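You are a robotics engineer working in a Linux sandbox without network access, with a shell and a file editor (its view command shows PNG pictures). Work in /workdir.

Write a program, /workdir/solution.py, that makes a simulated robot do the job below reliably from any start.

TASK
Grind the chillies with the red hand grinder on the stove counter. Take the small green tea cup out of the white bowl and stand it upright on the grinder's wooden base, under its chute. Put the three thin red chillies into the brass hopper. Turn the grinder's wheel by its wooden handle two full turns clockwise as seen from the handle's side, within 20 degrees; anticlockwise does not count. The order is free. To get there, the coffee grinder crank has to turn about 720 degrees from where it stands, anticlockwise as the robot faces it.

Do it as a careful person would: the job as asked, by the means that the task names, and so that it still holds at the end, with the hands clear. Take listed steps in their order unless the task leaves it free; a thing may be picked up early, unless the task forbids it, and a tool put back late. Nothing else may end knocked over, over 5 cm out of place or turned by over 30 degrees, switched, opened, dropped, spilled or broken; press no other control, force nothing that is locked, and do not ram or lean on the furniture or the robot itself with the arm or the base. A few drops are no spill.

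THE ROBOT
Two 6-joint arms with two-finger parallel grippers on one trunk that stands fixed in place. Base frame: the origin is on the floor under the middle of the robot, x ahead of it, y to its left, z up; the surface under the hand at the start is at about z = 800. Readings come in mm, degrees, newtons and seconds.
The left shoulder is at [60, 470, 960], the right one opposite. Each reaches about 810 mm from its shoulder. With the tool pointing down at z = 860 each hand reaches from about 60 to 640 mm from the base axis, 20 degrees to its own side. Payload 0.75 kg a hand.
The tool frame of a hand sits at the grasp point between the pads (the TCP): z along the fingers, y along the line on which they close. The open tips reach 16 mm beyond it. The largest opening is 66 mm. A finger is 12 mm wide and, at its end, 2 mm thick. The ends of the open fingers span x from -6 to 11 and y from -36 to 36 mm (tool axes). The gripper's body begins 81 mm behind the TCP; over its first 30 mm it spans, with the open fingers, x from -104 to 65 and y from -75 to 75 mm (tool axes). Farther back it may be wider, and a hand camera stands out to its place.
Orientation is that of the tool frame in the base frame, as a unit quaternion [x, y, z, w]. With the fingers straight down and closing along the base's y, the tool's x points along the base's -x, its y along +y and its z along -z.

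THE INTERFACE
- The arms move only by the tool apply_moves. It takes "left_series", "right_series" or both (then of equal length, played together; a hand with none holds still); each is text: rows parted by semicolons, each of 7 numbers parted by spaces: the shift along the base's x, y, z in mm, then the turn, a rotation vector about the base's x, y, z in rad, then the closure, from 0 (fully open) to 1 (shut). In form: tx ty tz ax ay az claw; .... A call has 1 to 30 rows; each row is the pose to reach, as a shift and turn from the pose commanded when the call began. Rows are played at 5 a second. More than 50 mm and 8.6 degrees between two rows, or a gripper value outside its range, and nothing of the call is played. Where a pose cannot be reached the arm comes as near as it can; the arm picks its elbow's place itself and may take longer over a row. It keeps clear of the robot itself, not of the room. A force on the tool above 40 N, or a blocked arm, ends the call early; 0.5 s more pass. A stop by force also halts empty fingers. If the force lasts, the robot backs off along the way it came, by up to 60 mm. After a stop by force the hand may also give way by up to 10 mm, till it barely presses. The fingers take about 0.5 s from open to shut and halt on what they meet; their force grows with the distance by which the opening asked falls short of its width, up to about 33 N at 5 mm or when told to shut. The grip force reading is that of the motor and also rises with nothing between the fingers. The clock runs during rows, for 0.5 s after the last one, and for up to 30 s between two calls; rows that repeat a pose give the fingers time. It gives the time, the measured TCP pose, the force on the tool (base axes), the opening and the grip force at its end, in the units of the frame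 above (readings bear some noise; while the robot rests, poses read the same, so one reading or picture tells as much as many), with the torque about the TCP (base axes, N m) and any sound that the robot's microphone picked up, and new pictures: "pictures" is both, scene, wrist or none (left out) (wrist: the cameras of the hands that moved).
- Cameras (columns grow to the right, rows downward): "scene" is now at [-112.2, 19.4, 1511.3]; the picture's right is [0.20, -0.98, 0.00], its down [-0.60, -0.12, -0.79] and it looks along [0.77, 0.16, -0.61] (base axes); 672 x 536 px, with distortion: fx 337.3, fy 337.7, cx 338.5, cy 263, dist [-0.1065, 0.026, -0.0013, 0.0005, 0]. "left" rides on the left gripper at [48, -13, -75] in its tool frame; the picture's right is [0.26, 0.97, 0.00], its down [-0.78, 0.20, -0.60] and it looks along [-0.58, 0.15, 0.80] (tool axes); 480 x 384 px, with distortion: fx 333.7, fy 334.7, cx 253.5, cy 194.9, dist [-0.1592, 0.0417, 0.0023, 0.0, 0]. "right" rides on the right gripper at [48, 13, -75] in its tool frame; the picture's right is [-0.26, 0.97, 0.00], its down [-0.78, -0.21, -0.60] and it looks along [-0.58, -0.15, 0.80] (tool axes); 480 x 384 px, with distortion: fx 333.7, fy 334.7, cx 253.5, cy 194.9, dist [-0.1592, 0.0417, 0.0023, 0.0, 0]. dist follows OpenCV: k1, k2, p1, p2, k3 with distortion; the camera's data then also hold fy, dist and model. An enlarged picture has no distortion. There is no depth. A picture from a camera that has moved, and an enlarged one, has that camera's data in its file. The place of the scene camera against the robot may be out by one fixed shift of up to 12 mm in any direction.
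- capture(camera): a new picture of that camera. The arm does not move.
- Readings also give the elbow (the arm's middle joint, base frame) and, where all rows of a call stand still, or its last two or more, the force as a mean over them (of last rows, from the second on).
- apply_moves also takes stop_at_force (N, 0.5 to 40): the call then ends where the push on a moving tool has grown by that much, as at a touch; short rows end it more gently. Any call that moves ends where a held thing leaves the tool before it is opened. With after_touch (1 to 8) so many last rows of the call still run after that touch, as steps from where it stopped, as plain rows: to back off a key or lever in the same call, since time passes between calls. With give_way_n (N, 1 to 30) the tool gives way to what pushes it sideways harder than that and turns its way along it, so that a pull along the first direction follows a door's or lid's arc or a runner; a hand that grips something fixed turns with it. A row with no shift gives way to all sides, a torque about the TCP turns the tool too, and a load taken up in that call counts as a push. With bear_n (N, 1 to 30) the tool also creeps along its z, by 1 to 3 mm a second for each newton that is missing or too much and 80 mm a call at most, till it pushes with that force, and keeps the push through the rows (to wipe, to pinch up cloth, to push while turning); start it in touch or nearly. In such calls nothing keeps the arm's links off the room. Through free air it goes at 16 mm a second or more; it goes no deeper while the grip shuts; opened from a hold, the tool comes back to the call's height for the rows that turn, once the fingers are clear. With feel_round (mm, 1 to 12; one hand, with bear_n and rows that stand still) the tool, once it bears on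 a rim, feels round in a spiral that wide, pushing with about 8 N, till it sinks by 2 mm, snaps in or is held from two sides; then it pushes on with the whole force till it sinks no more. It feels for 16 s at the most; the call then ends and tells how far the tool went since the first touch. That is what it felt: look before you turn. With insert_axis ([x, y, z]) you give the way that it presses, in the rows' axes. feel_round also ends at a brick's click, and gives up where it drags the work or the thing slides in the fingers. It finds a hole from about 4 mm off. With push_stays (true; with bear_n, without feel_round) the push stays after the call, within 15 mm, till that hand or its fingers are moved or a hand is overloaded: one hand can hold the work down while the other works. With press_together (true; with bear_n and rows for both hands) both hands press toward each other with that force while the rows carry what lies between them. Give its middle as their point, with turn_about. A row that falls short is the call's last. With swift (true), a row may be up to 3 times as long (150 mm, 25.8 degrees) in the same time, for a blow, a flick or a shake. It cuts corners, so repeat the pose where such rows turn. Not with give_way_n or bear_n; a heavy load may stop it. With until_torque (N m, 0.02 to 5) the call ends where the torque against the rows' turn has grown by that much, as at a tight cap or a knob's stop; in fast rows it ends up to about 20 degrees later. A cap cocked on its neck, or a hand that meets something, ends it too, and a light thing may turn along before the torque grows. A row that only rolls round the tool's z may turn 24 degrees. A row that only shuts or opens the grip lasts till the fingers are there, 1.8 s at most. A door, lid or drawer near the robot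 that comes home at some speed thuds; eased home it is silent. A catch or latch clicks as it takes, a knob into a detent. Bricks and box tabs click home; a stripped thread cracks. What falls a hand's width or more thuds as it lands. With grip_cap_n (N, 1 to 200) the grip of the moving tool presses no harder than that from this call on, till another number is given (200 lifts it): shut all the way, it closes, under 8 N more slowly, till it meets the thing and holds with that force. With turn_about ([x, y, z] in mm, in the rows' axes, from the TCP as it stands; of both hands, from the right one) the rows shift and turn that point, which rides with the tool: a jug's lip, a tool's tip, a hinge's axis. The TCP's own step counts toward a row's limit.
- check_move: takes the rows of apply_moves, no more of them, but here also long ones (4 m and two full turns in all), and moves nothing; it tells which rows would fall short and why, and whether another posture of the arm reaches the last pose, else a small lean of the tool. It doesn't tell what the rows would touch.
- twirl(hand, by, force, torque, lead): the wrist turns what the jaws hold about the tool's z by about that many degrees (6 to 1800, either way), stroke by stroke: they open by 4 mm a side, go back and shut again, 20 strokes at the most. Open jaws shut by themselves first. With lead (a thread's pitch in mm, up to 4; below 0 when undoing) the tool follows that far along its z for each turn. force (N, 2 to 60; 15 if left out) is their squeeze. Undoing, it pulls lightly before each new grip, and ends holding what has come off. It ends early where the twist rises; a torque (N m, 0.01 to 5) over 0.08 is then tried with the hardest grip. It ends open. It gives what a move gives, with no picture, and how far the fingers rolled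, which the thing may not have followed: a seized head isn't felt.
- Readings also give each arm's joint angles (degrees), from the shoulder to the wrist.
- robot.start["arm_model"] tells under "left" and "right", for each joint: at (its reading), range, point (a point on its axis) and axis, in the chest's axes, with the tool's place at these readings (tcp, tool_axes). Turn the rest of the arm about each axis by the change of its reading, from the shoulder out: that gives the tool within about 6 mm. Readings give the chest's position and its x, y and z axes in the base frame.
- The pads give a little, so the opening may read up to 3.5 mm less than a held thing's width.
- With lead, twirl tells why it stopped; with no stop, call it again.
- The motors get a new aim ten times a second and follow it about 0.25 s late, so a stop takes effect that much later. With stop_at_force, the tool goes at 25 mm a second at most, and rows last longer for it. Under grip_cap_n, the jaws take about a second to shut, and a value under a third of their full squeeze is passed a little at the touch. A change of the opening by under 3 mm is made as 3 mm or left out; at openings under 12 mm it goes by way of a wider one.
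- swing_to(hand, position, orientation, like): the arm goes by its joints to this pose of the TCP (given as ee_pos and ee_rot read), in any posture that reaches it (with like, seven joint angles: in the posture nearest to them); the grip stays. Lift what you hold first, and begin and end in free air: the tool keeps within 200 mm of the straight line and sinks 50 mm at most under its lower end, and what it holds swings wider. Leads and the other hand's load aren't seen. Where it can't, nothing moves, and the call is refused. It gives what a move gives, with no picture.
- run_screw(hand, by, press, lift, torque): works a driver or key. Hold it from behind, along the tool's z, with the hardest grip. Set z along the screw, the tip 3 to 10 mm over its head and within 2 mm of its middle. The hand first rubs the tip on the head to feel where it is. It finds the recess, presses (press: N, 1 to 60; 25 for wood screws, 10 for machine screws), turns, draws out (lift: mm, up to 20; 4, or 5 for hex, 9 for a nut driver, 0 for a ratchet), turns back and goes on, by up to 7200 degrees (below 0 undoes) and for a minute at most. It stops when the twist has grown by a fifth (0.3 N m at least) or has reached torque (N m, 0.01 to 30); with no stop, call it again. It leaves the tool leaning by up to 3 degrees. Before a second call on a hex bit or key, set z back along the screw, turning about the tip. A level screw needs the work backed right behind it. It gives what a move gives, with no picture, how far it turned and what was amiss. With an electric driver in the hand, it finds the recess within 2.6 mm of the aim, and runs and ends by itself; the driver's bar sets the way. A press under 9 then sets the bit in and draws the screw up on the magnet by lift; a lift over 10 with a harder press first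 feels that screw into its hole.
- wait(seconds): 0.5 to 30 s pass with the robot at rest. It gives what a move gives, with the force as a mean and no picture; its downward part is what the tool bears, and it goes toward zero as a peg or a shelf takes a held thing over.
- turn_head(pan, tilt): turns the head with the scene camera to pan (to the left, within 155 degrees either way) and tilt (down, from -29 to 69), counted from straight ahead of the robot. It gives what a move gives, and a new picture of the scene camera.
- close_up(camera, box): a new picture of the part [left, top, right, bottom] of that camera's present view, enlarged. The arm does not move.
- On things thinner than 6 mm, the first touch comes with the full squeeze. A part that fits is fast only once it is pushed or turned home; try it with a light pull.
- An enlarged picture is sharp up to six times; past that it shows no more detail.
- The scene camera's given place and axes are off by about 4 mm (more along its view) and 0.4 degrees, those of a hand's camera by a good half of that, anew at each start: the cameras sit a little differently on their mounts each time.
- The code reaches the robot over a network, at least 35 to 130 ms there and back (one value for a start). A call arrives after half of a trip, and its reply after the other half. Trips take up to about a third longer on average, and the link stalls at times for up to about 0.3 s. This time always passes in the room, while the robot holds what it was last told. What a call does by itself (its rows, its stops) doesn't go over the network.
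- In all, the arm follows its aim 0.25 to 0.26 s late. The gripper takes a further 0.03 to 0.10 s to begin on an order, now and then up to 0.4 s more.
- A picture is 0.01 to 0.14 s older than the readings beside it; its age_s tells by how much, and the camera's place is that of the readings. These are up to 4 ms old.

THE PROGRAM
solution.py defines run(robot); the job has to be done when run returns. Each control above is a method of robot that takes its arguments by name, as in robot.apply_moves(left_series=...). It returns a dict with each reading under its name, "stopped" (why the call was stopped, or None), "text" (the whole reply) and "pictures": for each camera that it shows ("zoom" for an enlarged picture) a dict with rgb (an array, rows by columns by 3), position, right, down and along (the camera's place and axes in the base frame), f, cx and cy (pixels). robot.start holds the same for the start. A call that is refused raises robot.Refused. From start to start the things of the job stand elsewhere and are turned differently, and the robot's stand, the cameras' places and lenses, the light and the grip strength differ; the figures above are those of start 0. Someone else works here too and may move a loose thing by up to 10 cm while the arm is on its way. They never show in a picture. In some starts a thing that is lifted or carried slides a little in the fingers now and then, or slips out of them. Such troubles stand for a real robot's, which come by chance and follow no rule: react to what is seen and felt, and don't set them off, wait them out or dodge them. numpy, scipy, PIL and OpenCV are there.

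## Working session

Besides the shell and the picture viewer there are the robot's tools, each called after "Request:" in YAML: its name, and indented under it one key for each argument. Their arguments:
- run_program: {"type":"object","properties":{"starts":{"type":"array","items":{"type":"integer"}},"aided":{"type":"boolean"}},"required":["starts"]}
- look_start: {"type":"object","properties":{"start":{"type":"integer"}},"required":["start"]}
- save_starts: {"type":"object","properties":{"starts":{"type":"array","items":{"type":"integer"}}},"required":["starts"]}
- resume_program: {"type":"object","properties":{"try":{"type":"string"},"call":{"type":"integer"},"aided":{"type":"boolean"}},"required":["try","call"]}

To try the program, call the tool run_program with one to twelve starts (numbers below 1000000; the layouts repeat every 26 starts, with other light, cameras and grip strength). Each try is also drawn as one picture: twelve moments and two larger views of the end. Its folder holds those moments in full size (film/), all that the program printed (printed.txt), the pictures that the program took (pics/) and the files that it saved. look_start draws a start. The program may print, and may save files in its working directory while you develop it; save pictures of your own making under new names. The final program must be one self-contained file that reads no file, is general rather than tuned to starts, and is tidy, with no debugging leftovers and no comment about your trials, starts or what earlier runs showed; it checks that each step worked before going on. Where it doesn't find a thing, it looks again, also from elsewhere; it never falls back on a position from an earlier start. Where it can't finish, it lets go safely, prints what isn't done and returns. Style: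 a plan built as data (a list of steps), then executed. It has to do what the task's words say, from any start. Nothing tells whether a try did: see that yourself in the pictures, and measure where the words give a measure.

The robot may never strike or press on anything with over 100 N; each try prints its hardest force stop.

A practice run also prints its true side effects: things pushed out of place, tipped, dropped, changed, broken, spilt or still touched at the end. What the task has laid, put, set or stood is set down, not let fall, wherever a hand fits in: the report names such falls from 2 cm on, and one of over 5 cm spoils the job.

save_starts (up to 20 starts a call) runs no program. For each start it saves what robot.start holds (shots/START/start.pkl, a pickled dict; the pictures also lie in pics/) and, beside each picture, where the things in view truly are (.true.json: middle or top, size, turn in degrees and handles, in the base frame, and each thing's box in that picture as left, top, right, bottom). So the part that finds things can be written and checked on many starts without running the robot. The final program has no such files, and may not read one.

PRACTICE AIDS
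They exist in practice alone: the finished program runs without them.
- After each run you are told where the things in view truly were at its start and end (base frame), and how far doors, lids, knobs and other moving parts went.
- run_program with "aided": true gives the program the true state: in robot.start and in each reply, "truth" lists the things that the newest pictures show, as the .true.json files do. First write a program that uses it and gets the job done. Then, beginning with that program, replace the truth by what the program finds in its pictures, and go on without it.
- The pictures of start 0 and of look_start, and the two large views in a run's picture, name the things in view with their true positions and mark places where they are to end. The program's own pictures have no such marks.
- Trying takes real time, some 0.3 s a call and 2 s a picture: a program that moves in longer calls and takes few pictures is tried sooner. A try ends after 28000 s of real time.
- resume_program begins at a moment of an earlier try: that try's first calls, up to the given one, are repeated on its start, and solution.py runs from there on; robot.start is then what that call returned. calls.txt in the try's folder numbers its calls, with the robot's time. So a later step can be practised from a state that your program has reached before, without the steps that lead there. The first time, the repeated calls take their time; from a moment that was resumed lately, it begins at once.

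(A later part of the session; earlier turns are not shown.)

```bash
cd /workdir; cat dev/a_head.py dev/b_view.py dev/c_things.py
```

```text
"""Grinds the chillies: feeds the hopper, stands the cup under the chute and turns the wheel twice.

Lengths are in millimetres and angles in degrees, in the robot's base frame."""
import copy

import cv2
import numpy as np
from scipy import ndimage
from scipy.optimize import least_squares
from scipy.spatial.transform import Rotation

COUNTER = 800.0
UP = np.array([0.0, 0.0, 1.0])
HANDS = ("right", "left")


class Trouble(Exception):
    """A step did not come out as it should. The weight tells how much of the step's patience that uses up."""

    def __init__(self, what, weight=1):
        super().__init__(what)
        self.weight = weight


# ---------------------------------------------------------------- geometry

def turn(axis, degrees):
    """Rotation matrices about axis 0, 1 or 2, for one angle or an array of them."""
    a = np.radians(degrees)
    i, j = (axis + 1) % 3, (axis + 2) % 3
    m = np.zeros(np.shape(a) + (3, 3))
    m[..., axis, axis] = 1
    m[..., i, i] = m[..., j, j] = np.cos(a)
    m[..., j, i] = np.sin(a)
    m[..., i, j] = -np.sin(a)
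    return m


def pointing(heading, tilt, roll):
    """Tool axes for fingers that lean by tilt from straight down, toward heading."""
    return turn(2, heading) @ turn(1, 180.0 - np.asarray(tilt)) @ turn(2, roll)


def rotvec(matrix):
    return Rotation.from_matrix(matrix).as_rotvec()


def rotmat(vector):
    return Rotation.from_rotvec(vector).as_matrix()


def wrap(degrees):
    return (degrees + 180.0) % 360.0 - 180.0


def norm(v):
    return np.linalg.norm(v, axis=-1)


def bearing(v):
    return np.degrees(np.arctan2(v[..., 1], v[..., 0]))


def grid(*axes):
    """All combinations of the given values, as one flat array for each."""
    return [g.ravel().astype(float) for g in np.meshgrid(*axes, indexing="ij")]


def slices(count, size):
    """Cuts a long range into parts, so that the arrays for each stay small."""
    return [slice(first, first + size) for first in range(0, count, size)]


def ring(centre, radius, count, axis=2):
    a = np.arange(count) * 2 * np.pi / count
    p = np.zeros((count, 3))
    p[:, (axis + 1) % 3], p[:, (axis + 2) % 3] = np.cos(a), np.sin(a)
    return np.asarray(centre, float) + radius * p


# ---------------------------------------------------------------- cameras

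class View:
    """A picture together with its camera's place and lens."""

    def __init__(self, picture, arm=None):
        self.arm = arm
        self.rgb = np.ascontiguousarray(picture["rgb"])
        self.position = np.array(picture["position"], float)
        self.axes = Rotation.from_matrix(
            np.array([picture[k] for k in ("right", "down", "along")])).as_matrix()
        self.focal = np.array([picture["f"], picture.get("fy", picture["f"])])
        self.centre = np.array([picture["cx"], picture["cy"]])
        self.dist = np.array(picture.get("dist", np.zeros(5)), float)
        self.size = np.array(self.rgb.shape[1::-1])

    def project(self, points, position=None, axes=None):
        position = self.position if position is None else position
        d = (points - position) @ (self.axes if axes is None else axes).T
        depth = np.maximum(d[..., 2], 1e-3)
        x, y = d[..., 0] / depth, d[..., 1] / depth
        k1, k2, p1, p2, k3 = self.dist
        r = np.minimum(x * x + y * y, 2.2)
        g = 1 + r * (k1 + r * (k2 + r * k3))
        xy = np.clip(x * y, -2, 2)
        u = x * g + 2 * p1 * xy + p2 * (r + 2 * np.minimum(x * x, r))
        v = y * g + 2 * p2 * xy + p1 * (r + 2 * np.minimum(y * y, r))
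        return np.clip(np.stack([u, v], -1) * self.focal + self.centre, -9e3, 9e3)

    def inside(self, pixels, margin=1):
        return ((pixels >= margin) & (pixels <= self.size - 1 - margin)).all(-1)

    def rays(self, pixels):
        flat = (np.asarray(pixels, float).reshape(-1, 1, 2) - self.centre) / self.focal
        xy = cv2.undistortPointsIter(flat, np.eye(3), self.dist, None, None, (3, 20, 1e-7))
        xy = xy.reshape(np.shape(pixels))
        return np.concatenate([xy, np.ones_like(xy[..., :1])], -1) @ self.axes

    def on_level(self, pixels, height):
        """Where the rays of these pixels meet the level plane at that height."""
        r = self.rays(pixels)
        return self.position + r * ((height - self.position[2]) / np.minimum(r[..., 2:], -1e-3))

    def sample(self, image, pixels):
        p = np.asarray(pixels, np.float32)
        return cv2.remap(image, p[..., 0], p[..., 1], cv2.INTER_LINEAR, borderMode=cv2.BORDER_REPLICATE)

    def touches(self, mask, pixels):
        """Which pixels lie on a mask or right beside it."""
        return self.sample(cv2.dilate(mask, np.ones((5, 5), np.uint8)), pixels) > 0

    def balanced(self):
        """The picture with its colour cast removed and the grey counter scaled to 1."""
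        rgb = self.rgb.astype(np.float32) + 2
        soft = cv2.GaussianBlur(rgb, (0, 0), 2)[::4, ::4].reshape(-1, 3)
        soft = soft[(soft.min(1) > 45) & (soft.max(1) < 245) & (soft.max(1) < 1.5 * soft.min(1))]
        return rgb / (np.median(soft, axis=0) if len(soft) > 200 else np.float32(140))


def grain(rgb):
    """The stone's speckle: brightness without shading and without sensor noise."""
    g = np.log(cv2.cvtColor(rgb, cv2.COLOR_RGB2GRAY).astype(np.float32) + 10)
    return cv2.GaussianBlur(g, (0, 0), 1.0) - cv2.GaussianBlur(g, (0, 0), 5.0)


def level_grid(corner, shape, step=1.0):
    x, y = np.meshgrid(np.arange(shape[1]) * step + corner[0], np.arange(shape[0]) * step + corner[1])
    return np.stack([x, y, np.full_like(x, COUNTER)], -1)


class CounterMap:
    """The counter's top seen from above, one pixel a millimetre.

    Its speckle tells where a hand's camera truly is."""

    HALF = 16

    def __init__(self, centre, reach=620):
        self.corner = np.round(centre[:2]) - reach
        self.rgb = np.zeros((2 * reach, 2 * reach, 3), np.uint8)
        self.known = np.zeros(self.rgb.shape[:2], bool)
        self.grain = None

    def add(self, view):
        for rows in slices(len(self.known), 80):
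            rgb, known = self.rgb[rows], self.known[rows]
            pixels = view.project(level_grid(self.corner + (0, rows.start), known.shape))
            fresh = view.inside(pixels, 2) & (~known | (rgb.max(-1) < 60))
            rgb[fresh] = view.sample(view.rgb, pixels)[fresh]
            known |= fresh
        self.grain = grain(self.rgb)

    def matches(self, view, search):
        """Pairs of a pixel of the view and the spot of the counter that it shows."""
        half, height = self.HALF, view.position[2] - COUNTER
        reach = int(np.clip(3.2 * height, 150, 420))
        low = np.clip((view.position[:2] - self.corner - reach).astype(int), 0, None)
        high = np.minimum(low + 2 * reach, self.known.shape[::-1])
        if (high - low).min() < 4 * half or height < 20:
            return np.zeros((0, 2)), np.zeros((0, 3))
        spots = level_grid(self.corner + low, (high - low)[::-1])
        pixels = np.vstack([np.float32(view.project(spots[rows])) for rows in slices(len(spots), 80)])
        rgb = view.sample(cv2.GaussianBlur(view.rgb, (0, 0), 0.7), pixels)
        bare = view.inside(pixels) & (rgb.min(-1) > 0.5 * rgb.max(-1)) & (rgb.max(-1) > 42)
        bare &= np.hypot(spots[:1, :, 0] - view.position[0], spots[:, :1, 1] - view.position[1]) < 3.46 * height
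        whole = cv2.erode(bare.astype(np.uint8), np.ones((2 * half + 3,) * 2, np.uint8), borderValue=0)
        stride = max(6, int(np.sqrt(whole.sum() / 220)))
        seen, found = grain(rgb), []
        for row, col in np.argwhere(whole[::stride, ::stride]) * stride:
            c, r = low + (col, row) - half - search
            span = 2 * (half + search) + 1
            area = self.grain[max(r, 0):r + span, max(c, 0):c + span]
            if area.shape != (span, span) or not self.known[r + span // 2, c + span // 2]:
                continue
            patch = seen[row - half:row + half + 1, col - half:col + half + 1]
            score = cv2.matchTemplate(area, patch, cv2.TM_CCOEFF_NORMED)
            _, best, _, (i, j) = cv2.minMaxLoc(score)
            if best > 0.55 and 0 < i < 2 * search and 0 < j < 2 * search:
                shift = [i + peak(score[j, i - 1:i + 2]) - search, j + peak(score[j - 1:j + 2, i]) - search, 0]
                found.append([*pixels[row, col], *(spots[row, col] + shift)])
        found = np.array(found).reshape(-1, 5)
        return found[:, :2], found[:, 2:]

    def locate(self, view, search=45):
        """Moves the view to where the speckle says it is; gives the covariance, or None."""
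        first, covariance = (view.position, view.axes), None
        for window in (search, 10, 4):
            pixels, spots = self.matches(view, window)
            if len(spots) >= 14:
                _, good = cv2.findHomography(view.on_level(pixels, COUNTER)[:, :2], spots[:, :2], cv2.RANSAC, 2.5)
                good = np.zeros(len(spots), bool) if good is None else good.ravel() > 0
                pixels, spots = pixels[good], spots[good]
            if len(spots) < 14:
                view.position, view.axes = first
                return None

            def moved(x):
                return view.position + x[:3], view.axes @ rotmat(np.radians(x[3:])).T

            def misfit(x):
                return np.r_[(view.project(spots, *moved(x)) - pixels).ravel(), x / 30]

            fit = least_squares(misfit, np.zeros(6), loss="soft_l1")
            view.position, view.axes = moved(fit.x)
            covariance = np.linalg.inv(fit.jac.T @ fit.jac) * max(4.0, len(spots) / 12)
        return covariance


def peak(three):
    """How far a parabola's top lies from the middle of three samples."""
    bend = three[0] - 2 * three[1] + three[2]
    return 0.5 * (three[0] - three[2]) / bend if bend < 0 else 0.0


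# ---------------------------------------------------------------- shapes

def to_segment(points, a, b):
    a, ab = np.asarray(a, float), np.subtract(b, a)
    t = np.clip((points - a) @ ab / (ab @ ab), 0, 1)
    return norm(points - a - t[..., None] * ab)


def to_block(*gaps):
    """Signed distance to a solid from the distances to its pairs of faces."""
    g = np.stack(gaps, -1)
    return norm(np.maximum(g, 0)) + np.minimum(g.max(-1), 0)


def to_drum(points, centre, radius, top):
    """Signed distance to an upright cylinder that stands on the counter."""
    return to_block(norm(points[..., :2] - centre[:2]) - radius, points[..., 2] - top)


class Lathe:
    """Signed distance to an upright turned shape, given by its (radius, height) outline."""

    def __init__(self, outline):
        solid = np.zeros((900, 500), np.uint8)
        cv2.fillPoly(solid, [np.int32(2 * np.array(outline) + (0, 100))], 1)
        self.table = (ndimage.distance_transform_edt(1 - solid) - ndimage.distance_transform_edt(solid)) / 2

    def __call__(self, points):
        r, z = 2 * norm(points[..., :2]), 2 * points[..., 2] + 100
        r_in, z_in = np.minimum(r, 499), np.clip(z, 0, 899)
        return self.table[(z_in + 0.5).astype(int), (r_in + 0.5).astype(int)] + np.hypot(r - r_in, z - z_in) / 4


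def side_lines(a, b, radius_a, radius_b, eye, count):
    """Points and directions along the two sides of a cone as seen from eye."""
    a, b = np.asarray(a, float), np.asarray(b, float)
    length = norm(b - a)
    axis = (b - a) / length
    sight = eye - a
    across = sight - (sight @ axis) * axis
    c = (radius_a + (radius_b - radius_a) * (sight @ axis) / length) / norm(across)
    if abs(c) > 0.9:
        return np.zeros((0, 6))
    u = across / norm(across)
    t, lines = (np.arange(count)[:, None] + 0.5) / count, []
    for side in (1, -1):
        n = c * u + side * np.sqrt(1 - c * c) * np.cross(axis, u)
        p, q = a + radius_a * n, b + radius_b * n
        lines.append(np.c_[p + t * (q - p), np.tile((q - p) / norm(q - p), (count, 1))])
    return np.vstack(lines)


def ring_line(centre, radius, count):
    p = ring(centre, radius, count)
    return np.c_[p, np.cross(UP, p - centre) / radius]


def tint(view):
    """Hue in degrees, saturation and brightness of a view."""
    hsv = cv2.cvtColor(cv2.GaussianBlur(view.balanced(), (0, 0), 0.6), cv2.COLOR_RGB2HSV)
    return wrap(hsv[..., 0]), hsv[..., 1], hsv[..., 2]


def fit_edges(view, outline, guess, spread, windows=(12, 6, 3, 3), shade=0.25):
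    """Refines the numbers of a model until its outline lies on the picture's edges.

    outline(numbers) gives rows of a point and a direction, and which of them can be seen.
    Gives the numbers and the share of the outline that met an edge."""
    log = np.log(cv2.GaussianBlur(view.rgb, (0, 0), 0.7).astype(np.float32) + 14)
    colour = log - (1 - shade) * log.mean(-1, keepdims=True)
    numbers, share = np.array(guess, float), 0.0
    for window in windows:
        lines, seen = outline(numbers)
        pixels = view.project(lines[:, :3])
        along = view.project(lines[:, :3] + 0.5 * lines[:, 3:]) - pixels
        normal = along[:, ::-1] * (1, -1) / (norm(along)[:, None] + 1e-9)
        seen = seen & view.inside(pixels, 3)
        if seen.sum() < 10:
            return numbers, 0.0
        steps = np.arange(-2 * window - 2, 2 * window + 3) / 2
        strip = pixels[:, None] + steps[:, None] * normal[:, None]
        side = normal[:, None, ::-1] * (1.2, -1.2)
        profile = sum(view.sample(colour, strip + k * side) for k in (-1, 0, 1)) / 3
        slope = norm(profile[:, 2:] - profile[:, :-2])
        score = slope * np.exp(-0.5 * (steps[1:-1] / window) ** 2)
        best = score[:, 1:-1].argmax(1) + 1
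        offset = steps[1:-1][best] + np.clip([peak(s[i - 1:i + 2]) for s, i in zip(slope, best)], -1, 1) / 2
        strong = seen & (slope[np.arange(len(best)), best] > 0.035)
        target = pixels + offset[:, None] * normal

        def misfit(x):
            moved = outline(x, False)[0][:, :3]
            if len(moved) != len(lines):
                moved = lines[:, :3]
            gap = ((view.project(moved) - target) * normal).sum(1)[strong]
            return np.r_[gap, (x - guess) / spread]

        fit = least_squares(misfit, numbers, loss="cauchy", f_scale=max(0.7, window / 5), max_nfev=12)
        numbers, share = fit.x, (np.abs(fit.fun[:-len(guess)]) < 1.5).sum() / seen.sum()
    return numbers, share


# ---------------------------------------------------------------- the grinder

class Grinder:
    """The grinder. Its own x points along the handle, its -y along the chute.

    The wheel's angle counts clockwise as seen from the handle's side, and is None until it has been read."""

    BASE = np.array([70.0, 100.0, 18.0])
    COLUMN = np.array([0.0, 30.0, 0.0])
    BODY = [(40, 18), (21, 52), (21, 130), (42, 140), (42, 176), (28, 190)]
    THROAT, RIM = (25.0, 191.0), (58.0, 271.0)
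    CHUTE = [(0, -5, 154), (0, -39, 149), (0, -53, 138)]
    CUP_SPOT = np.array([0.0, -52.0, 18.0])
    HUB, CRANK, GRIP = np.array([56.0, 30.0, 162.0]), 85.0, 96.0
    ROUNDED = 0.99
    SHAPE = Lathe([(0, 18)] + BODY + [THROAT, RIM, (55, 271), (26, 202), (0, 202)])

    def __init__(self, x, y, yaw, angle=None):
        self.origin, self.yaw, self.angle = np.array([x, y, COUNTER]), yaw, angle
        self.axes = turn(2, yaw)

    def world(self, points):
        return self.origin + np.asarray(points, float) @ self.axes.T

    def local(self, points):
        return (points - self.origin) @ self.axes

    def crank(self, angle, x):
        """The handle's axis at x, in own axes."""
        a = np.radians(angle)
        x, a = np.broadcast_arrays(x, a)
        return np.stack([x, self.HUB[1] - self.CRANK * np.cos(a), self.HUB[2] + self.CRANK * np.sin(a)], -1)

    def over_board(self, points):
        return (np.abs(self.local(points)) < self.BASE)[..., :2].all(-1)

    def moved(self, shift, twist):
        """The same grinder after its column has been shifted and twisted."""
        origin = self.world(self.COLUMN) + shift - turn(2, self.yaw + twist) @ self.COLUMN
        return Grinder(*origin[:2], self.yaw + twist, self.angle)

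    def to_handle(self, p):
        if self.angle is None:
            off = np.abs(norm((p - self.HUB)[..., 1:]) - self.CRANK)
        else:
            off = norm((p - self.crank(self.angle, 0.0))[..., 1:])
        return to_block(off - 12, np.abs(p[..., 0] - self.GRIP) - 32)

    def to_frame(self, p):
        """Distance of points in own axes to all that does not turn."""
        d = np.minimum(self.SHAPE(p - self.COLUMN), to_block(*np.moveaxis(np.abs(p) - self.BASE, -1, 0)))
        for a, b in zip(self.CHUTE, self.CHUTE[1:]):
            d = np.minimum(d, to_segment(p, a, b) - 13.5)
        return d

    def to_wheel(self, p, solid=True):
        d = p - self.HUB
        r = norm(d[..., 1:]) - self.CRANK
        return np.hypot(np.maximum(r, 0) if solid else r, d[..., 0]) - 7.5

    def distance(self, points, handle=True):
        p = self.local(points)
        d = np.minimum(self.to_frame(p), self.to_wheel(p))
        return np.minimum(d, self.to_handle(p)) if handle else d

    def hides(self, points, eye, margin=-0.8, start=5.0):
        """Which of the points the grinder hides from eye."""
        sight = eye - points
        steps = np.arange(start, 420, 3.0)[:, None] / norm(sight)[:, None, None]
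        p = self.local(points[:, None] + np.minimum(steps, 1) * sight[:, None])
        d = np.minimum(np.minimum(self.to_frame(p), self.to_wheel(p, False)), self.to_handle(p))
        return d.min(1) < margin

    def outline(self, eye, check=True):
        """The edges that stand out in a picture taken from eye."""
        e = self.local(eye)
        parts = [ring_line(self.COLUMN + UP * self.RIM[1], self.RIM[0], 48),
                 ring_line(self.COLUMN + UP * self.BODY[0][1], self.BODY[0][0], 24)]
        for (r0, z0), (r1, z1) in [self.BODY[1:3], self.BODY[3:5], (self.THROAT, self.RIM)]:
            parts.append(side_lines(self.COLUMN + UP * z0, self.COLUMN + UP * z1, r0, r1, e, 8))
        for axis, side in ((0, 1), (0, -1), (1, 1), (1, -1)):
            line = np.zeros((20, 6))
            line[:, axis], line[:, 4 - axis] = side * self.BASE[axis], 1
            line[:, 1 - axis] = np.linspace(-0.92, 0.92, 20) * self.BASE[1 - axis]
            line[:, 2] = 0.8 if side * e[axis] > self.BASE[axis] else self.BASE[2] - 0.8
            parts.append(line)
        rim = ring(self.HUB, self.CRANK - 0.7, 36, axis=0)
        along = np.cross([1, 0, 0], rim - self.HUB) / self.CRANK
        out = np.cross(along, e - rim)
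        parts += [np.c_[rim + side * 7 * out / norm(out)[:, None], along] for side in (1, -1)]
        lines = np.vstack(parts)
        seen = ~self.hides(self.world(lines[:, :3]), eye) if check else None
        return np.c_[self.world(self.ROUNDED * lines[:, :3]), lines[:, 3:] @ self.axes.T], seen


def grinder_colours(view):
    """How red, how brassy and how wooden each pixel is."""
    hue, sat, val = tint(view)
    rich = np.clip((sat - 0.3) / 0.2, 0, 1) * (val > 0.08)
    return (rich * (hue > -15) * (hue < 13), rich * (hue > 17) * (hue < 50),
            rich * (hue > 12) * (hue < 36) * (val < 1.6))


def spot_grinder(view):
    """A first guess at the grinder's place and turn from its colours, or None."""
    red, brass, wood = grinder_colours(view)
    plain = 1 - np.maximum(red, brass)

    def share(image, points):
        pixels = view.project(points)
        return (view.sample(image, pixels) * view.inside(pixels)).mean(-1)

    x, y = grid(np.arange(-700, 1000, 8), np.arange(-1200, 1200, 8))
    feet = np.c_[x, y, np.full_like(x, COUNTER)]
    pixels = view.project(feet + UP * 255)
    inside = view.inside(pixels)
    feet = feet[inside][brass[tuple(np.int32(pixels[inside]).T[::-1])] > 0.3][:30000]
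    if not len(feet):
        return None
    hopper = np.vstack([ring(UP * 271, 48, 12), ring(UP * 235, 30, 6)])
    body = np.vstack([ring(UP * 150, 26, 6), ring(UP * 25, 20, 6), [UP * 70, UP * 100]])
    score = share(brass, feet[:, None] + hopper) + share(red, feet[:, None] + body)
    score += 0.5 * share(plain, feet[:, None] + ring(UP * 271, 70, 16))
    bx, by = grid([-60, -30, 0, 30, 60], [-90, -65, -40, 70, 90])
    board = np.c_[bx, by, np.full_like(bx, 18)]
    around = np.array([(s * 88, v, 9) for s in (1, -1) for v in (-90, -45, 0, 45, 90)]
                      + [(v, s * 120, 9) for s in (1, -1) for v in (-60, -20, 20, 60)], float)
    wheel = ring(Grinder.HUB, Grinder.CRANK, 20, axis=0)
    yaws = np.arange(-180, 180, 4.0)
    best = (0.0, None)
    for i in np.argsort(-score)[:14]:
        def at(points):
            return feet[i] + (points - Grinder.COLUMN) @ turn(2, yaws).transpose(0, 2, 1)
        fit = score[i] + share(wood, at(board)) + share(1 - wood, at(around)) + 0.7 * share(red, at(wheel))
        k = fit.argmax()
        if fit[k] > best[0]:
            best = (fit[k], Grinder(*at(np.zeros((1, 3)))[k, 0, :2], yaws[k]))
    return best[1] if best[0] > 3.3 else None


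def fit_grinder(view, hidden, guess, lift=0.01):
    """The grinder fitted to a picture, how much too low the camera's height reads, and the quality."""
    def outline(n, check=True):
        lines, seen = Grinder(*n[:3], guess.angle).outline(view.position + UP * n[3], check)
        lines[:, 2] -= n[3]
        return lines, check and seen & (view.sample(hidden, view.project(lines[None, :, :3]))[0] == 0)

    scale = view.focal[0] / norm(view.position - guess.origin)
    windows = [int(np.clip(w * scale, 3, 22)) for w in (14, 8, 4, 2, 2)]
    n, share = fit_edges(view, outline, [*guess.origin[:2], guess.yaw, 0], np.array([30, 30, 15, lift]), windows)
    return Grinder(*n[:3], guess.angle), n[3], share
```

```bash
cd /workdir; cat dev/d_loose.py dev/g_scene.py
```

```text
def crank_angle(view, hidden, grinder, within):
    """The wheel's angle in a picture, from its wooden handle and its spokes, or None if they are hidden."""
    red, _, wood = grinder_colours(view)
    angles = (grinder.angle or 0.0) + np.arange(-within, within + 0.1, 1.0)
    eye = grinder.local(view.position)
    xs, rs = np.array([76.0, 86, 96, 106, 116, 122]), np.array([9.5, 11.5, 11.5, 11.5, 11.0, 9.0])
    core = grinder.crank(angles[:, None], xs)
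    side = np.cross(core - eye, [1, 0, 0])
    side *= rs[:, None] / norm(side)[..., None]
    steps = np.arange(8, 300, 4.0)[:, None]

    def seen(points):
        sight = (eye - points) / norm(eye - points)[..., None]
        p = points[..., None, :] + steps * sight[..., None, :]
        free = np.minimum(grinder.to_frame(p), grinder.to_wheel(p, False)).min(-1) > 1
        return free & view.inside(view.project(grinder.world(points))) & (value(hidden, points) == 0)

    def value(image, points):
        return view.sample(image, view.project(grinder.world(points)))

    def evidence(image, inner, outer):
        """Colour inside a part that is missing just beside it."""
        return ((value(image, inner) - value(image, outer)) * (seen(inner) & seen(outer))).sum(1)

    score = handle = sum(evidence(wood, core + k * a * side, core + k * b * side)
                         for k in (1, -1) for a, b in ((0.75, 1.25), (0.3, 1.7)))
    for spoke, half in ((0, 7.0), (72, 4.5), (144, 4.5), (216, 4.5), (288, 4.5)):
        out = (grinder.crank(angles + spoke, grinder.HUB[0]) - grinder.HUB)[:, None] / grinder.CRANK
        core = grinder.HUB + out * np.array([32.0, 48, 64])[:, None]
        side = np.cross(core - eye, out)
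        side /= norm(side)[..., None]
        score = score + sum(evidence(red, core + k * 0.5 * half * side, core + k * (half + 4) * side) for k in (1, -1))
    score = ndimage.gaussian_filter1d(score, 1.0)
    best = int(score.argmax())
    rivals = score[np.abs(wrap(angles - angles[best])) > 20]
    plain = score[best] > 13 and handle[best] > 5 if within > 35 else score[best] > 7
    if not plain or score[best] < rivals.max(initial=0) + 2 or best in (0, len(angles) - 1):
        return None
    return angles[best] + peak(score[best - 1:best + 2])


# ---------------------------------------------------------------- cup, bowl and chillies

class Cup:
    """The tea cup: the middle of its foot, and its axis."""

    WALL = [(18.0, 0.0), (27.0, 18.0), (30.0, 45.0)]
    RADIUS, HEIGHT = WALL[-1]

    def __init__(self, foot, axis=UP):
        self.foot, self.axis = np.array(foot, float), np.array(axis, float)
        self.axes = turn(2, bearing(self.axis)) @ turn(1, np.degrees(np.arccos(np.clip(self.axis[2], -1, 1))))

    @property
    def middle(self):
        return self.foot + self.axis * self.HEIGHT / 2

    @property
    def top(self):
        return self.foot + self.axis * self.HEIGHT

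    @property
    def upright(self):
        return self.axis[2] > 0.975

    @property
    def lying(self):
        return self.axis[2] < 0.8

    def hoops(self, count=36):
        return self.foot + np.vstack([ring(UP * z, r, count) for r, z in self.WALL]) @ self.axes.T

    def distance(self, points):
        d = points - self.middle
        along = d @ self.axis
        return to_block(norm(d - along[..., None] * self.axis) - self.RADIUS, np.abs(along) - self.HEIGHT / 2)


def cup_colour(view):
    """Which pixels have the cup's grey green."""
    hue, sat, val = tint(view)
    green = (np.abs(wrap(hue - 140)) < 55) & (sat > 0.075) & (sat < 0.6) & (val > 0.15)
    return cv2.morphologyEx(green.astype(np.uint8), cv2.MORPH_OPEN, np.ones((3, 3), np.uint8))


def cup_fit(view, green, hidden, guess, free):
    """Fits the cup's outline to the edge of its green patch.

    free is the spread allowed for its place and for its lean; gives the cup and the share of its patch explained."""
    contour = max(cv2.findContours(green, cv2.RETR_EXTERNAL, cv2.CHAIN_APPROX_NONE)[0], key=len)[:, 0]
    contour = contour[view.inside(contour, 2) & (hidden[contour[:, 1], contour[:, 0]] == 0)]
    contour = contour[::1 + len(contour) // 150].astype(float)
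    scale = view.focal[0] / norm(guess.middle - view.position)
    if len(contour) < 20:
        return guess, 0.0

    def cup(n):
        axis = rotmat(np.radians(n[3:])) @ guess.axis
        return Cup(guess.middle + n[:3] - axis * Cup.HEIGHT / 2, axis)

    def hull(n):
        return cv2.convexHull(view.project(cup(n).hoops()).astype(np.float32))[:, 0].astype(float)

    def misfit(n):
        corners = hull(n)
        edges = np.roll(corners, -1, 0) - corners
        normal = edges[:, ::-1] * (1, -1) / (norm(edges)[:, None] + 1e-9)
        out = ((contour[:, None] - corners) * normal).sum(-1).max(1) + 0.4
        return np.r_[np.where(out > 0, out, -np.log1p(np.abs(out))) * min(1.0, 2 / scale), n / free]

    n = np.zeros(6)
    for softness in (6.0, 0.8):
        n = least_squares(misfit, n, loss="cauchy", f_scale=softness, diff_step=None, jac=slopes(misfit),
                          max_nfev=25).x
    drawn = cv2.fillConvexPoly(np.zeros_like(green), np.int32(np.round(hull(n))), 1) > 0
    either = (drawn & (hidden == 0)) | (green > 0)
    return cup(n), (drawn & (green > 0)).sum() / max(either.sum(), 1)


def rim_contrast(view, hidden, tops, axes):
    """How well a cup's bright rim stands out in a view, for each place and set of axes that it may have."""
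    light = np.log(cv2.GaussianBlur(view.rgb[..., 1].astype(np.float32), (0, 0), 0.6) + 10)
    circle = ring((0, 0, 0), 1.0, 48) @ np.swapaxes(axes, -1, -2)
    inner, rim, outer = (view.project(tops[:, None] + r * circle) for r in (25.0, 28.5, 32.0))
    seen = view.inside(rim, 3) & (view.sample(hidden, rim) == 0) & (view.sample(hidden, inner) == 0)
    bright = view.sample(light, rim)
    step_in, step_out = bright - view.sample(light, inner), bright - view.sample(light, outer)
    return ((np.clip(step_in, -0.2, 0.2) + np.clip(step_out, 0, 0.1)) * seen).sum(1) / np.maximum(seen.sum(1), 20)


def rim_fit(view, hidden, guess, reach):
    """Shifts a cup level until its rim lies on the picture's; gives it and the rim's contrast."""
    top, contrast = guess.top, 0.0
    for span, step in ((reach, 1.0), (1.0, 0.25)):
        x, y = grid(*[np.arange(-span, span + 0.01, step)] * 2)
        tops = top + np.c_[x, y, 0 * x]
        score = rim_contrast(view, hidden, tops, guess.axes)
        top, contrast = tops[score.argmax()], score.max()
    return Cup(top - Cup.HEIGHT * guess.axis, guess.axis), contrast


def without_reflections(view, green, hidden):
    """The cup's patch drawn anew, halfway between its own greenness and that of its surroundings."""
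    chroma = cv2.GaussianBlur(view.balanced(), (0, 0), 0.8) @ np.float32([-1, 1, 0])
    away = ndimage.distance_transform_edt(green == 0) / np.sqrt(green.sum())
    around = (away > 0.1) & (away < 0.4) & (hidden == 0)
    level = (np.median(chroma[green > 0]) + np.median(chroma[around])) / 2 if around.any() else 0.0
    return next(patches(ndimage.binary_opening((chroma > level) & (away < 0.4) & (hidden == 0)), 100), green)


def fallen_fit(view, green, hidden, spot, ground):
    """The cup that best explains a green patch near spot, resting in any attitude; and the quality of the fit.

    ground(points) gives the height of what lies under them."""
    edge, ways = pixels_of(green > cv2.erode(green, None, borderValue=0)), ring((0, 0, 0), 1.0, 32)[:, :2].T
    extent, tips = (edge @ ways).max(0) + 0.5, edge[(edge @ ways).argmax(0)]
    plain = view.inside(tips, 3) & ~view.touches(hidden, tips[None])[0]
    shape, scale = Cup(-UP * Cup.HEIGHT / 2).hoops(20), view.focal[0] / norm(spot - view.position)

    def rated(n):
        """Each row of n holds the middle's x and y, how far it is off the ground, and the lean as a rotation."""
        axes = rotmat(np.radians(np.c_[n[:, 3:], 0 * n[:, 0]]))
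        hoops = n[:, None, :3] + shape @ axes.transpose(0, 2, 1)
        lift = ((ground(hoops) - hoops[..., 2]).max(1) + n[:, 2])[:, None] * UP
        beyond = ((view.project(hoops + lift[:, None]) @ ways).max(1) - extent) / scale
        miss = np.minimum(np.where(plain, np.abs(beyond), np.maximum(-beyond, 0)), 6).mean(1)
        tops = n[:, :3] + lift + axes[..., 2] * Cup.HEIGHT / 2
        open_to_view = ((view.position - tops) * axes[..., 2]).sum(1) > 0.1 * norm(view.position - tops)
        rim = np.where(open_to_view, rim_contrast(view, hidden, tops, axes), 0.1)
        unsteady = (n[:, 2] / 6) ** 2 + np.maximum(lift[:, 2] - spot[2] - 6, 0) / 6
        return 10 * rim - miss - unsteady, tops, axes[..., 2]

    chance = np.random.default_rng(0)
    n = np.r_[spot[:2], 0, 0, 0] + chance.uniform(-1, 1, (4000, 5)) * (14, 14, 2, 105, 105)
    for size in 0.75 ** np.arange(10):
        quality = np.concatenate([rated(n[part])[0] for part in slices(len(n), 500)])
        n = n[np.argsort(-quality)[:int(15 + 100 * size)]]
        n = np.vstack([n, np.repeat(n, 12, 0) + size * chance.normal(0, (3, 3, 2, 9, 9), (12 * len(n), 5))])
    quality, top, axis = max(zip(*rated(n)), key=lambda fit: fit[0])
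    return Cup(top - Cup.HEIGHT * axis, axis), (quality + 1.2) * (plain.mean() > 0.6)


def slopes(function, step=0.15):
    """Coarse differences, for functions that are slightly rough."""
    return lambda n: np.stack([(function(n + d) - function(n - d)) / (2 * step) for d in step * np.eye(len(n))], -1)


def patches(mask, least):
    """The connected patches of a mask that have at least so many pixels, the largest first."""
    count, labels, stats, _ = cv2.connectedComponentsWithStats(mask.astype(np.uint8))
    for i in 1 + np.argsort(-stats[1:, cv2.CC_STAT_AREA])[:12]:
        if stats[i, cv2.CC_STAT_AREA] >= least:
            yield (labels == i).astype(np.uint8)


def pixels_of(mask):
    return np.argwhere(mask)[:, ::-1].astype(float)


class Bowl:
    """The white bowl."""

    RADIUS, HEIGHT, FLOOR = 85.0, 72.0, 14.0
    SHAPE = Lathe([(0, 0), (36, 0), (37, 10), (55, 25), (73, 48), (86, 72), (81, 72), (65, 48), (46, 26),
                   (28, 14), (0, 14)])

    def __init__(self, centre):
        self.centre = np.array([centre[0], centre[1], COUNTER])

    def distance(self, points):
        return self.SHAPE(points - self.centre)

    def hoops(self):
        return np.vstack([ring(self.centre + UP * z, r, 24) for r, z in ((37, 0), (60, 28), (86, 72))])

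    def ground(self, points):
        """The height of its inside under these points."""
        return COUNTER + np.interp(norm((points - self.centre)[..., :2]), (28, 46, 65, 81), (14, 26, 48, 72))

    def holds(self, point):
        return norm((point - self.centre)[:2]) < 60


def fit_bowl(view, near, hidden):
    """The bowl whose rim is seen around that place, or None."""
    def outline(n, check=True):
        lines = ring_line(np.r_[n, COUNTER + Bowl.HEIGHT], Bowl.RADIUS, 60)
        return lines, view.sample(hidden, view.project(lines[None, :, :3]))[0] == 0

    scale = view.focal[0] / norm(near - view.position)
    windows = [int(np.clip(w * scale, 3, 26)) for w in (16, 8, 3)]
    n, share = fit_edges(view, outline, near[:2], np.array([30.0, 30.0]), windows, shade=1.0)
    inner = view.project(ring(np.r_[n, COUNTER + 60], 62, 40)[None])
    _, sat, val = tint(view)
    white = view.sample(np.float32((val > 1.3) & (sat < 0.22)), inner)
    white = white[view.inside(inner) & (view.sample(hidden, inner) == 0)]
    return Bowl(n) if share > 0.3 and len(white) > 5 and white.mean() > 0.45 else None


class Chilli:
    """A chilli that lies flat: its middle, the way from its thick end to its tip, and whether all of it was seen."""

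    RADIUS = 4.5

    def __init__(self, middle, way, whole=True):
        self.middle, self.way, self.whole = np.array(middle, float), np.array(way, float), whole
        self.put_off = 0

    def distance(self, points):
        return to_segment(points, self.middle - 25 * self.way, self.middle + 25 * self.way) - 5


def find_chillies(view, hidden, floor, pieces):
    """The chillies in this view; floor(point) gives the height of what lies under a point.

    A part of one counts where it ends at something that is known to hide it; with pieces, it counts anywhere."""
    hue, sat, val = tint(view)
    red, found = (np.abs(hue) < 13) & (sat > 0.55) & (val > 0.3), []
    ground = ((sat < 0.4) | ((hue > 13) & (hue < 40))) & (val > 0.15)
    count, labels, stats, _ = cv2.connectedComponentsWithStats((red & (hidden == 0)).astype(np.uint8))
    for i in 1 + np.flatnonzero(stats[1:, cv2.CC_STAT_AREA] >= 10):
        patch = (labels == i).astype(np.uint8)
        pixels = pixels_of(patch)
        spots = view.on_level(pixels, floor(view.on_level(pixels.mean(0), COUNTER + 20)) + Chilli.RADIUS)
        away = spots.mean(0) - view.position
        if norm(away) > 4 * -away[2] or np.ptp(spots, axis=0).max() > 85:
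            continue
        scale = view.focal[0] / norm(away)
        way = np.linalg.svd(spots - spots.mean(0), full_matrices=False)[2][0]
        across = np.cross(UP, way)
        along = (spots - spots.mean(0)) @ way
        length = np.ptp(along)
        width = 4 * ((spots @ across).std()) * -away[2] / np.hypot(away[2], away @ across)
        size = 2 * int(2 + 3 * scale) + 1
        border = cv2.dilate(patch, np.ones((size, size), np.uint8)) > cv2.dilate(patch, np.ones((3, 3), np.uint8))
        whole = not (border & (hidden > 0)).any() and view.inside(pixels, 2).all()
        whole, border = (whole and (length > 52 or not pieces)) or length > 57, border & (hidden == 0)
        if not (46 if whole else 14) < length < 80 or not 3.5 < width < 13 + 2 / scale:
            continue
        if not border.any() or ground[border].mean() < 0.8 or np.percentile(sat[patch > 0], 75) < 0.7:
            continue
        ends = spots.mean(0) + np.outer([along.min(), along.max()], way)
        bulk = (norm(spots - view.position) / norm(away)) ** 3
        if np.average(along, weights=bulk) > (along.min() + along.max()) / 2:
            way, ends = -way, ends[::-1]
        blunt = Chilli.RADIUS * abs(away @ way) / -away[2]
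        found.append(Chilli(ends.mean(0) + 0.35 * blunt * way, way, whole))
    return found


def red_lids(view, hidden):
    """The tops of the tall jars, known by their bright red lids."""
    hue, sat, val = tint(view)
    red = cv2.morphologyEx(np.uint8((np.abs(hue) < 13) & (sat > 0.6) & (val > 0.5) & (hidden == 0)),
                           cv2.MORPH_OPEN, np.ones((3, 3), np.uint8))

    def outline(n, check=True):
        top, low = (ring_line(np.r_[n, COUNTER + z], 48.0, 32) for z in (227, 204))
        far = (top[:, :2] - n) @ (n - view.position[:2]) > 0
        lines = np.vstack([top, low])
        return lines, np.r_[far, ~far] & (view.sample(hidden, view.project(lines[None, :, :3]))[0] == 0)

    for patch in patches(red, 60):
        spots = view.on_level(pixels_of(patch), COUNTER + 227)
        if 55 < np.ptp(spots, axis=0).max() < 150 and np.linalg.eigvalsh(np.cov(spots.T))[1] > 64:
            n, share = fit_edges(view, outline, spots.mean(0)[:2], np.array([40.0, 40.0]), (10, 8, 4, 3), shade=0.05)
            if share > 0.55:
                yield np.r_[n, COUNTER + 227]


def red_bottles(view, hidden):
    """The tops of bottles that may stand where the broad red patches of a view begin."""
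    hue, sat, val = tint(view)
    red = cv2.morphologyEx(np.uint8((np.abs(hue) < 13) & (sat > 0.6) & (val > 0.25) & (hidden == 0)),
                           cv2.MORPH_OPEN, np.ones((5, 5), np.uint8))
    for patch in patches(red, 40):
        away = (view.on_level(pixels_of(patch), COUNTER) - view.position)[:, :2]
        front = away[norm(away) < norm(away).min() + 15].mean(0)
        yield np.r_[view.position[:2] + front * (1 + 38 / norm(front)), COUNTER + 245]


# ---------------------------------------------------------------- finding things

class Scene:
    """Keeps the picture of the world up to date from what the cameras show."""

    def __init__(self, robot, arms):
        self.robot, self.arms = robot, arms
        self.wide, self.lift = View(robot.start["pictures"]["scene"]), 0.0
        self.world = self.counter = self.surveyed = None

    # -- pictures of the scene camera

    def placed(self, picture):
        view = View(picture)
        view.position = view.position + self.lift * UP
        return view

    def whole(self):
        self.wide = self.placed(self.robot.capture(camera="scene")["pictures"]["scene"])
        return self.wide

    def crop(self, pixel, half):
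        half = np.minimum(np.array([half, 0.8 * half]), self.wide.size / 2 - 1)
        pixel = np.clip(pixel, half, self.wide.size - 1 - half)
        box = [int(v) for v in (*(pixel - half), *(pixel + half))]
        return self.placed(self.robot.close_up(camera="scene", box=box)["pictures"]["zoom"])

    def zoom(self, point, half):
        """An enlarged picture that reaches so many millimetres to either side of a point."""
        return self.crop(self.wide.project(point), half * self.wide.focal[0] / norm(point - self.wide.position))

    def tiles(self):
        """Enlarged pictures that cover the counter around the grinder."""
        centre = self.world.grinder.origin
        half = 250 * self.wide.focal[0] / norm(centre - self.wide.position)
        return [self.crop(self.wide.project(centre) + half * np.array(at), half)
                for at in zip(*grid([0, -1.85, 1.85], [0.65, -0.75]))]

    def turn_head(self, pan, tilt):
        self.wide = self.placed(self.robot.turn_head(pan=float(pan), tilt=float(tilt))["pictures"]["scene"])

    def hidden(self, view, board=False):
        return arm_shadow(view, self.arms) | grinder_shadow(view, self.world.grinder, board=board)

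    def out_of_sight(self, view, spots):
        """Which spots of the counter, the board or the bowl the view does not show."""
        mask, bowl = self.hidden(view), self.world.bowl
        lost = covers(view, mask, spots[None])[0] | ~view.inside(view.project(spots))
        if bowl:
            inside = covers(view, hull_shadow(view, bowl.hoops()[-24:]), spots[None])[0] & (spots[:, 2] > COUNTER + 10)
            lost |= covers(view, hull_shadow(view, bowl.hoops()), spots[None])[0] & ~inside
        return lost

    # -- the grinder and the counter

    def face_grinder(self):
        """Turns the head to the grinder, looking around for it if need be."""
        grinder = spot_grinder(self.wide)
        for pan in (0, 55, -55, 110, -110):
            if grinder is None:
                self.turn_head(pan, 38)
                grinder = spot_grinder(self.wide)
        if grinder is None:
            raise Trouble("the grinder is nowhere to be seen")
        sight = grinder.origin + 60 * UP - self.wide.position
        self.turn_head(bearing(sight), np.degrees(np.arctan2(-sight[2], norm(sight[:2]))))
        return grinder

    def survey(self, grinder):
        """Maps the counter around the grinder and all that stands on it."""
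        view = self.zoom(grinder.origin + 130 * UP, 240)
        hidden = arm_shadow(view, self.arms)
        grinder, lift, share = fit_grinder(view, hidden, grinder, 10)
        if share < 0.5:
            grinder, lift, share = fit_grinder(view, hidden, spot_grinder(self.whole()) or grinder, 10)
        if share < 0.5:
            raise Trouble("the grinder is not seen well enough")
        self.lift += lift
        for v in (view, self.wide):
            v.position = v.position + lift * UP
        grinder.angle = crank_angle(view, hidden, grinder, 180)
        self.world, self.counter = World(grinder, None, self.arms), CounterMap(grinder.origin)
        views = self.tiles()
        for v in [view] + views:
            self.counter.add(v)
        self.surveyed = self.wide, grinder_shadow(self.wide, grinder), arm_shadow(self.wide, self.arms)
        self.map_clutter()
        self.find_cup(views)
        self.find_chillies(views)

    def map_clutter(self):
        world, (view, things, arms) = self.world, self.surveyed
        spots = level_grid(self.counter.corner + 2, np.array(self.counter.known.shape) // 4, 4)
        if world.bowl:
            things = things | hull_shadow(view, world.bowl.hoops())
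        world.clutter = Clutter(self.counter, view.position, covers(view, things, spots), covers(view, arms, spots))
        world.jars = [top for finder in (red_lids, red_bottles) for top in finder(view, things | arms)
                      if 150 < world.clutter.depth(top) < World.BACK and world.grinder.distance(top - 120 * UP) > 25]

    def fit_near(self, guess):
        view = self.zoom(guess.origin + 130 * UP, 240)
        grinder, _, share = fit_grinder(view, arm_shadow(view, self.arms), guess)
        return share, grinder

    def check_grinder(self, anew=False):
        """Looks whether the grinder is where it was, or seeks it anew; tells whether it has moved."""
        old = self.world.grinder
        share, new = self.fit_near(old)
        guess = spot_grinder(self.whole()) if share < 0.5 or anew else None
        if guess:
            guess.angle = old.angle
            share, new = max((share, new), self.fit_near(guess), key=lambda fit: fit[0])
        change = norm(new.origin - old.origin) + 2 * abs(wrap(new.yaw - old.yaw))
        moved = share >= 0.5 and (anew or change > max(7, 100 * (0.7 - share)))
        if moved:
            self.world.place_grinder(new)
        return moved

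    # -- the cup and the chillies

    def hiding_cup(self, view, spot):
        """Which pixels of a view the arms, the grinder and, for a cup in it, the bowl's near wall cover."""
        bowl, mask = self.world.bowl, arm_shadow(view, self.arms) | grinder_shadow(view, self.world.grinder, 2.0, False)
        if spot is not None and bowl and bowl.holds(spot):
            mouth = cv2.erode(hull_shadow(view, bowl.hoops()[-24:]), np.ones((9, 9), np.uint8))
            mask |= hull_shadow(view, bowl.hoops()) > mouth
        return mask

    def cups_in(self, view):
        """The cups that the green patches of a view may be, each with the quality of its fit."""
        world = self.world
        for patch in patches(cup_colour(view) & ~self.hiding_cup(view, None), 150):
            spot = view.on_level(pixels_of(patch).mean(0), COUNTER + 38)
            size = np.sqrt(patch.sum()) * ((spot - view.position) @ view.axes[2]) / view.focal[0]
            if not 20 < size < 85 or not 0 < world.clutter.depth(spot) < World.BACK:
                continue
            hidden, floor = self.hiding_cup(view, spot), world.floor(spot) if world.bowl else COUNTER + Bowl.FLOOR
            cup, share = cup_fit(view, patch, hidden, Cup([*spot[:2], floor]), np.array([50, 50] + [0.01] * 4))
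            cup, contrast = rim_fit(view, hidden, cup, 12)
            if world.cup_fell:
                ground = world.bowl.ground if world.bowl.holds(spot) else lambda points: floor
                patch = without_reflections(view, patch, hidden)
                middle = view.on_level(pixels_of(patch).mean(0), floor + 28)
                fallen, quality = fallen_fit(view, patch, hidden, middle, ground)
                if quality > 0 and not fallen.upright:
                    yield 0.05 * quality * min(size, 55), fallen, view
                    share *= quality < 1.3
            if share > 0.5 and contrast > 0.11:
                yield share * contrast * min(size, 55), cup, view

    def find_cup(self, views):
        """Looks for the cup in these views; tells whether it was there."""
        world = self.world
        found = [fit for view in views for fit in self.cups_in(view)]
        if not found:
            return False
        _, cup, view = max(found, key=lambda fit: fit[0])
        elsewhere = world.cup is None or norm(cup.foot - world.cup.foot) > 20
        if elsewhere and (world.bowl is None or norm(cup.foot - world.bowl.centre) < 135):
            self.find_bowl(cup, view)
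            cup = max(self.cups_in(view), key=lambda fit: fit[0], default=(0, cup))[1]
        world.cup = cup
        return True

    def find_bowl(self, cup, view):
        """Looks for the bowl round a cup that a view shows."""
        world = self.world
        near = view.on_level(view.project(cup.top), COUNTER + Bowl.FLOOR + Cup.HEIGHT)
        near = near if cup.upright else world.bowl.centre + Bowl.HEIGHT * UP
        fits = (fit_bowl(v, near, self.hidden(v)) for v in (self.zoom(near, 150), view))
        first, world.bowl = world.bowl is None, next(filter(None, fits), world.bowl or Bowl(near))
        if first:
            self.map_clutter()

    def glimpse_cup(self, view):
        """Whether the cup may be where it is thought to be, if a view shows too little of it for a full fit."""
        cup, green = self.world.cup, cup_colour(view)
        hidden = self.hiding_cup(view, cup.middle)
        parts = [green[hull_shadow(view, hoops) > hidden] for hoops in (cup.hoops(), cup.hoops()[-36:])]
        if len(parts[0]) > 400 and all(part.sum() <= 0.3 * len(part) for part in parts):
            return False
        fitted, contrast = rim_fit(view, hidden, cup, 10)
        self.world.cup = fitted if contrast > 0.15 and cup.upright else cup
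        return True

    def chillies_in(self, view, pieces=False):
        world = self.world
        return [chilli for chilli in find_chillies(view, self.hidden(view), world.floor, pieces)
                if -10 < world.clutter.depth(chilli.middle) < 420 and norm(chilli.middle - world.grinder.origin) < 700
                and all(norm((chilli.middle - jar)[:2]) > 52 for jar in world.jars)]

    def find_chillies(self, views):
        """Brings the list of chillies up to date for the parts that these views show."""
        world, found = self.world, []
        for view in views:
            found += self.chillies_in(view)
            world.chillies = [old for old in world.chillies if self.out_of_sight(view, ring(old.middle, 24, 8)).any()]
        kept = []
        for chilli in sorted(found + world.chillies, key=lambda c: not c.whole):
            if all(other.distance(chilli.middle) > (4 if chilli.whole else 16) for other in kept):
                kept.append(chilli)
        world.chillies = kept
```

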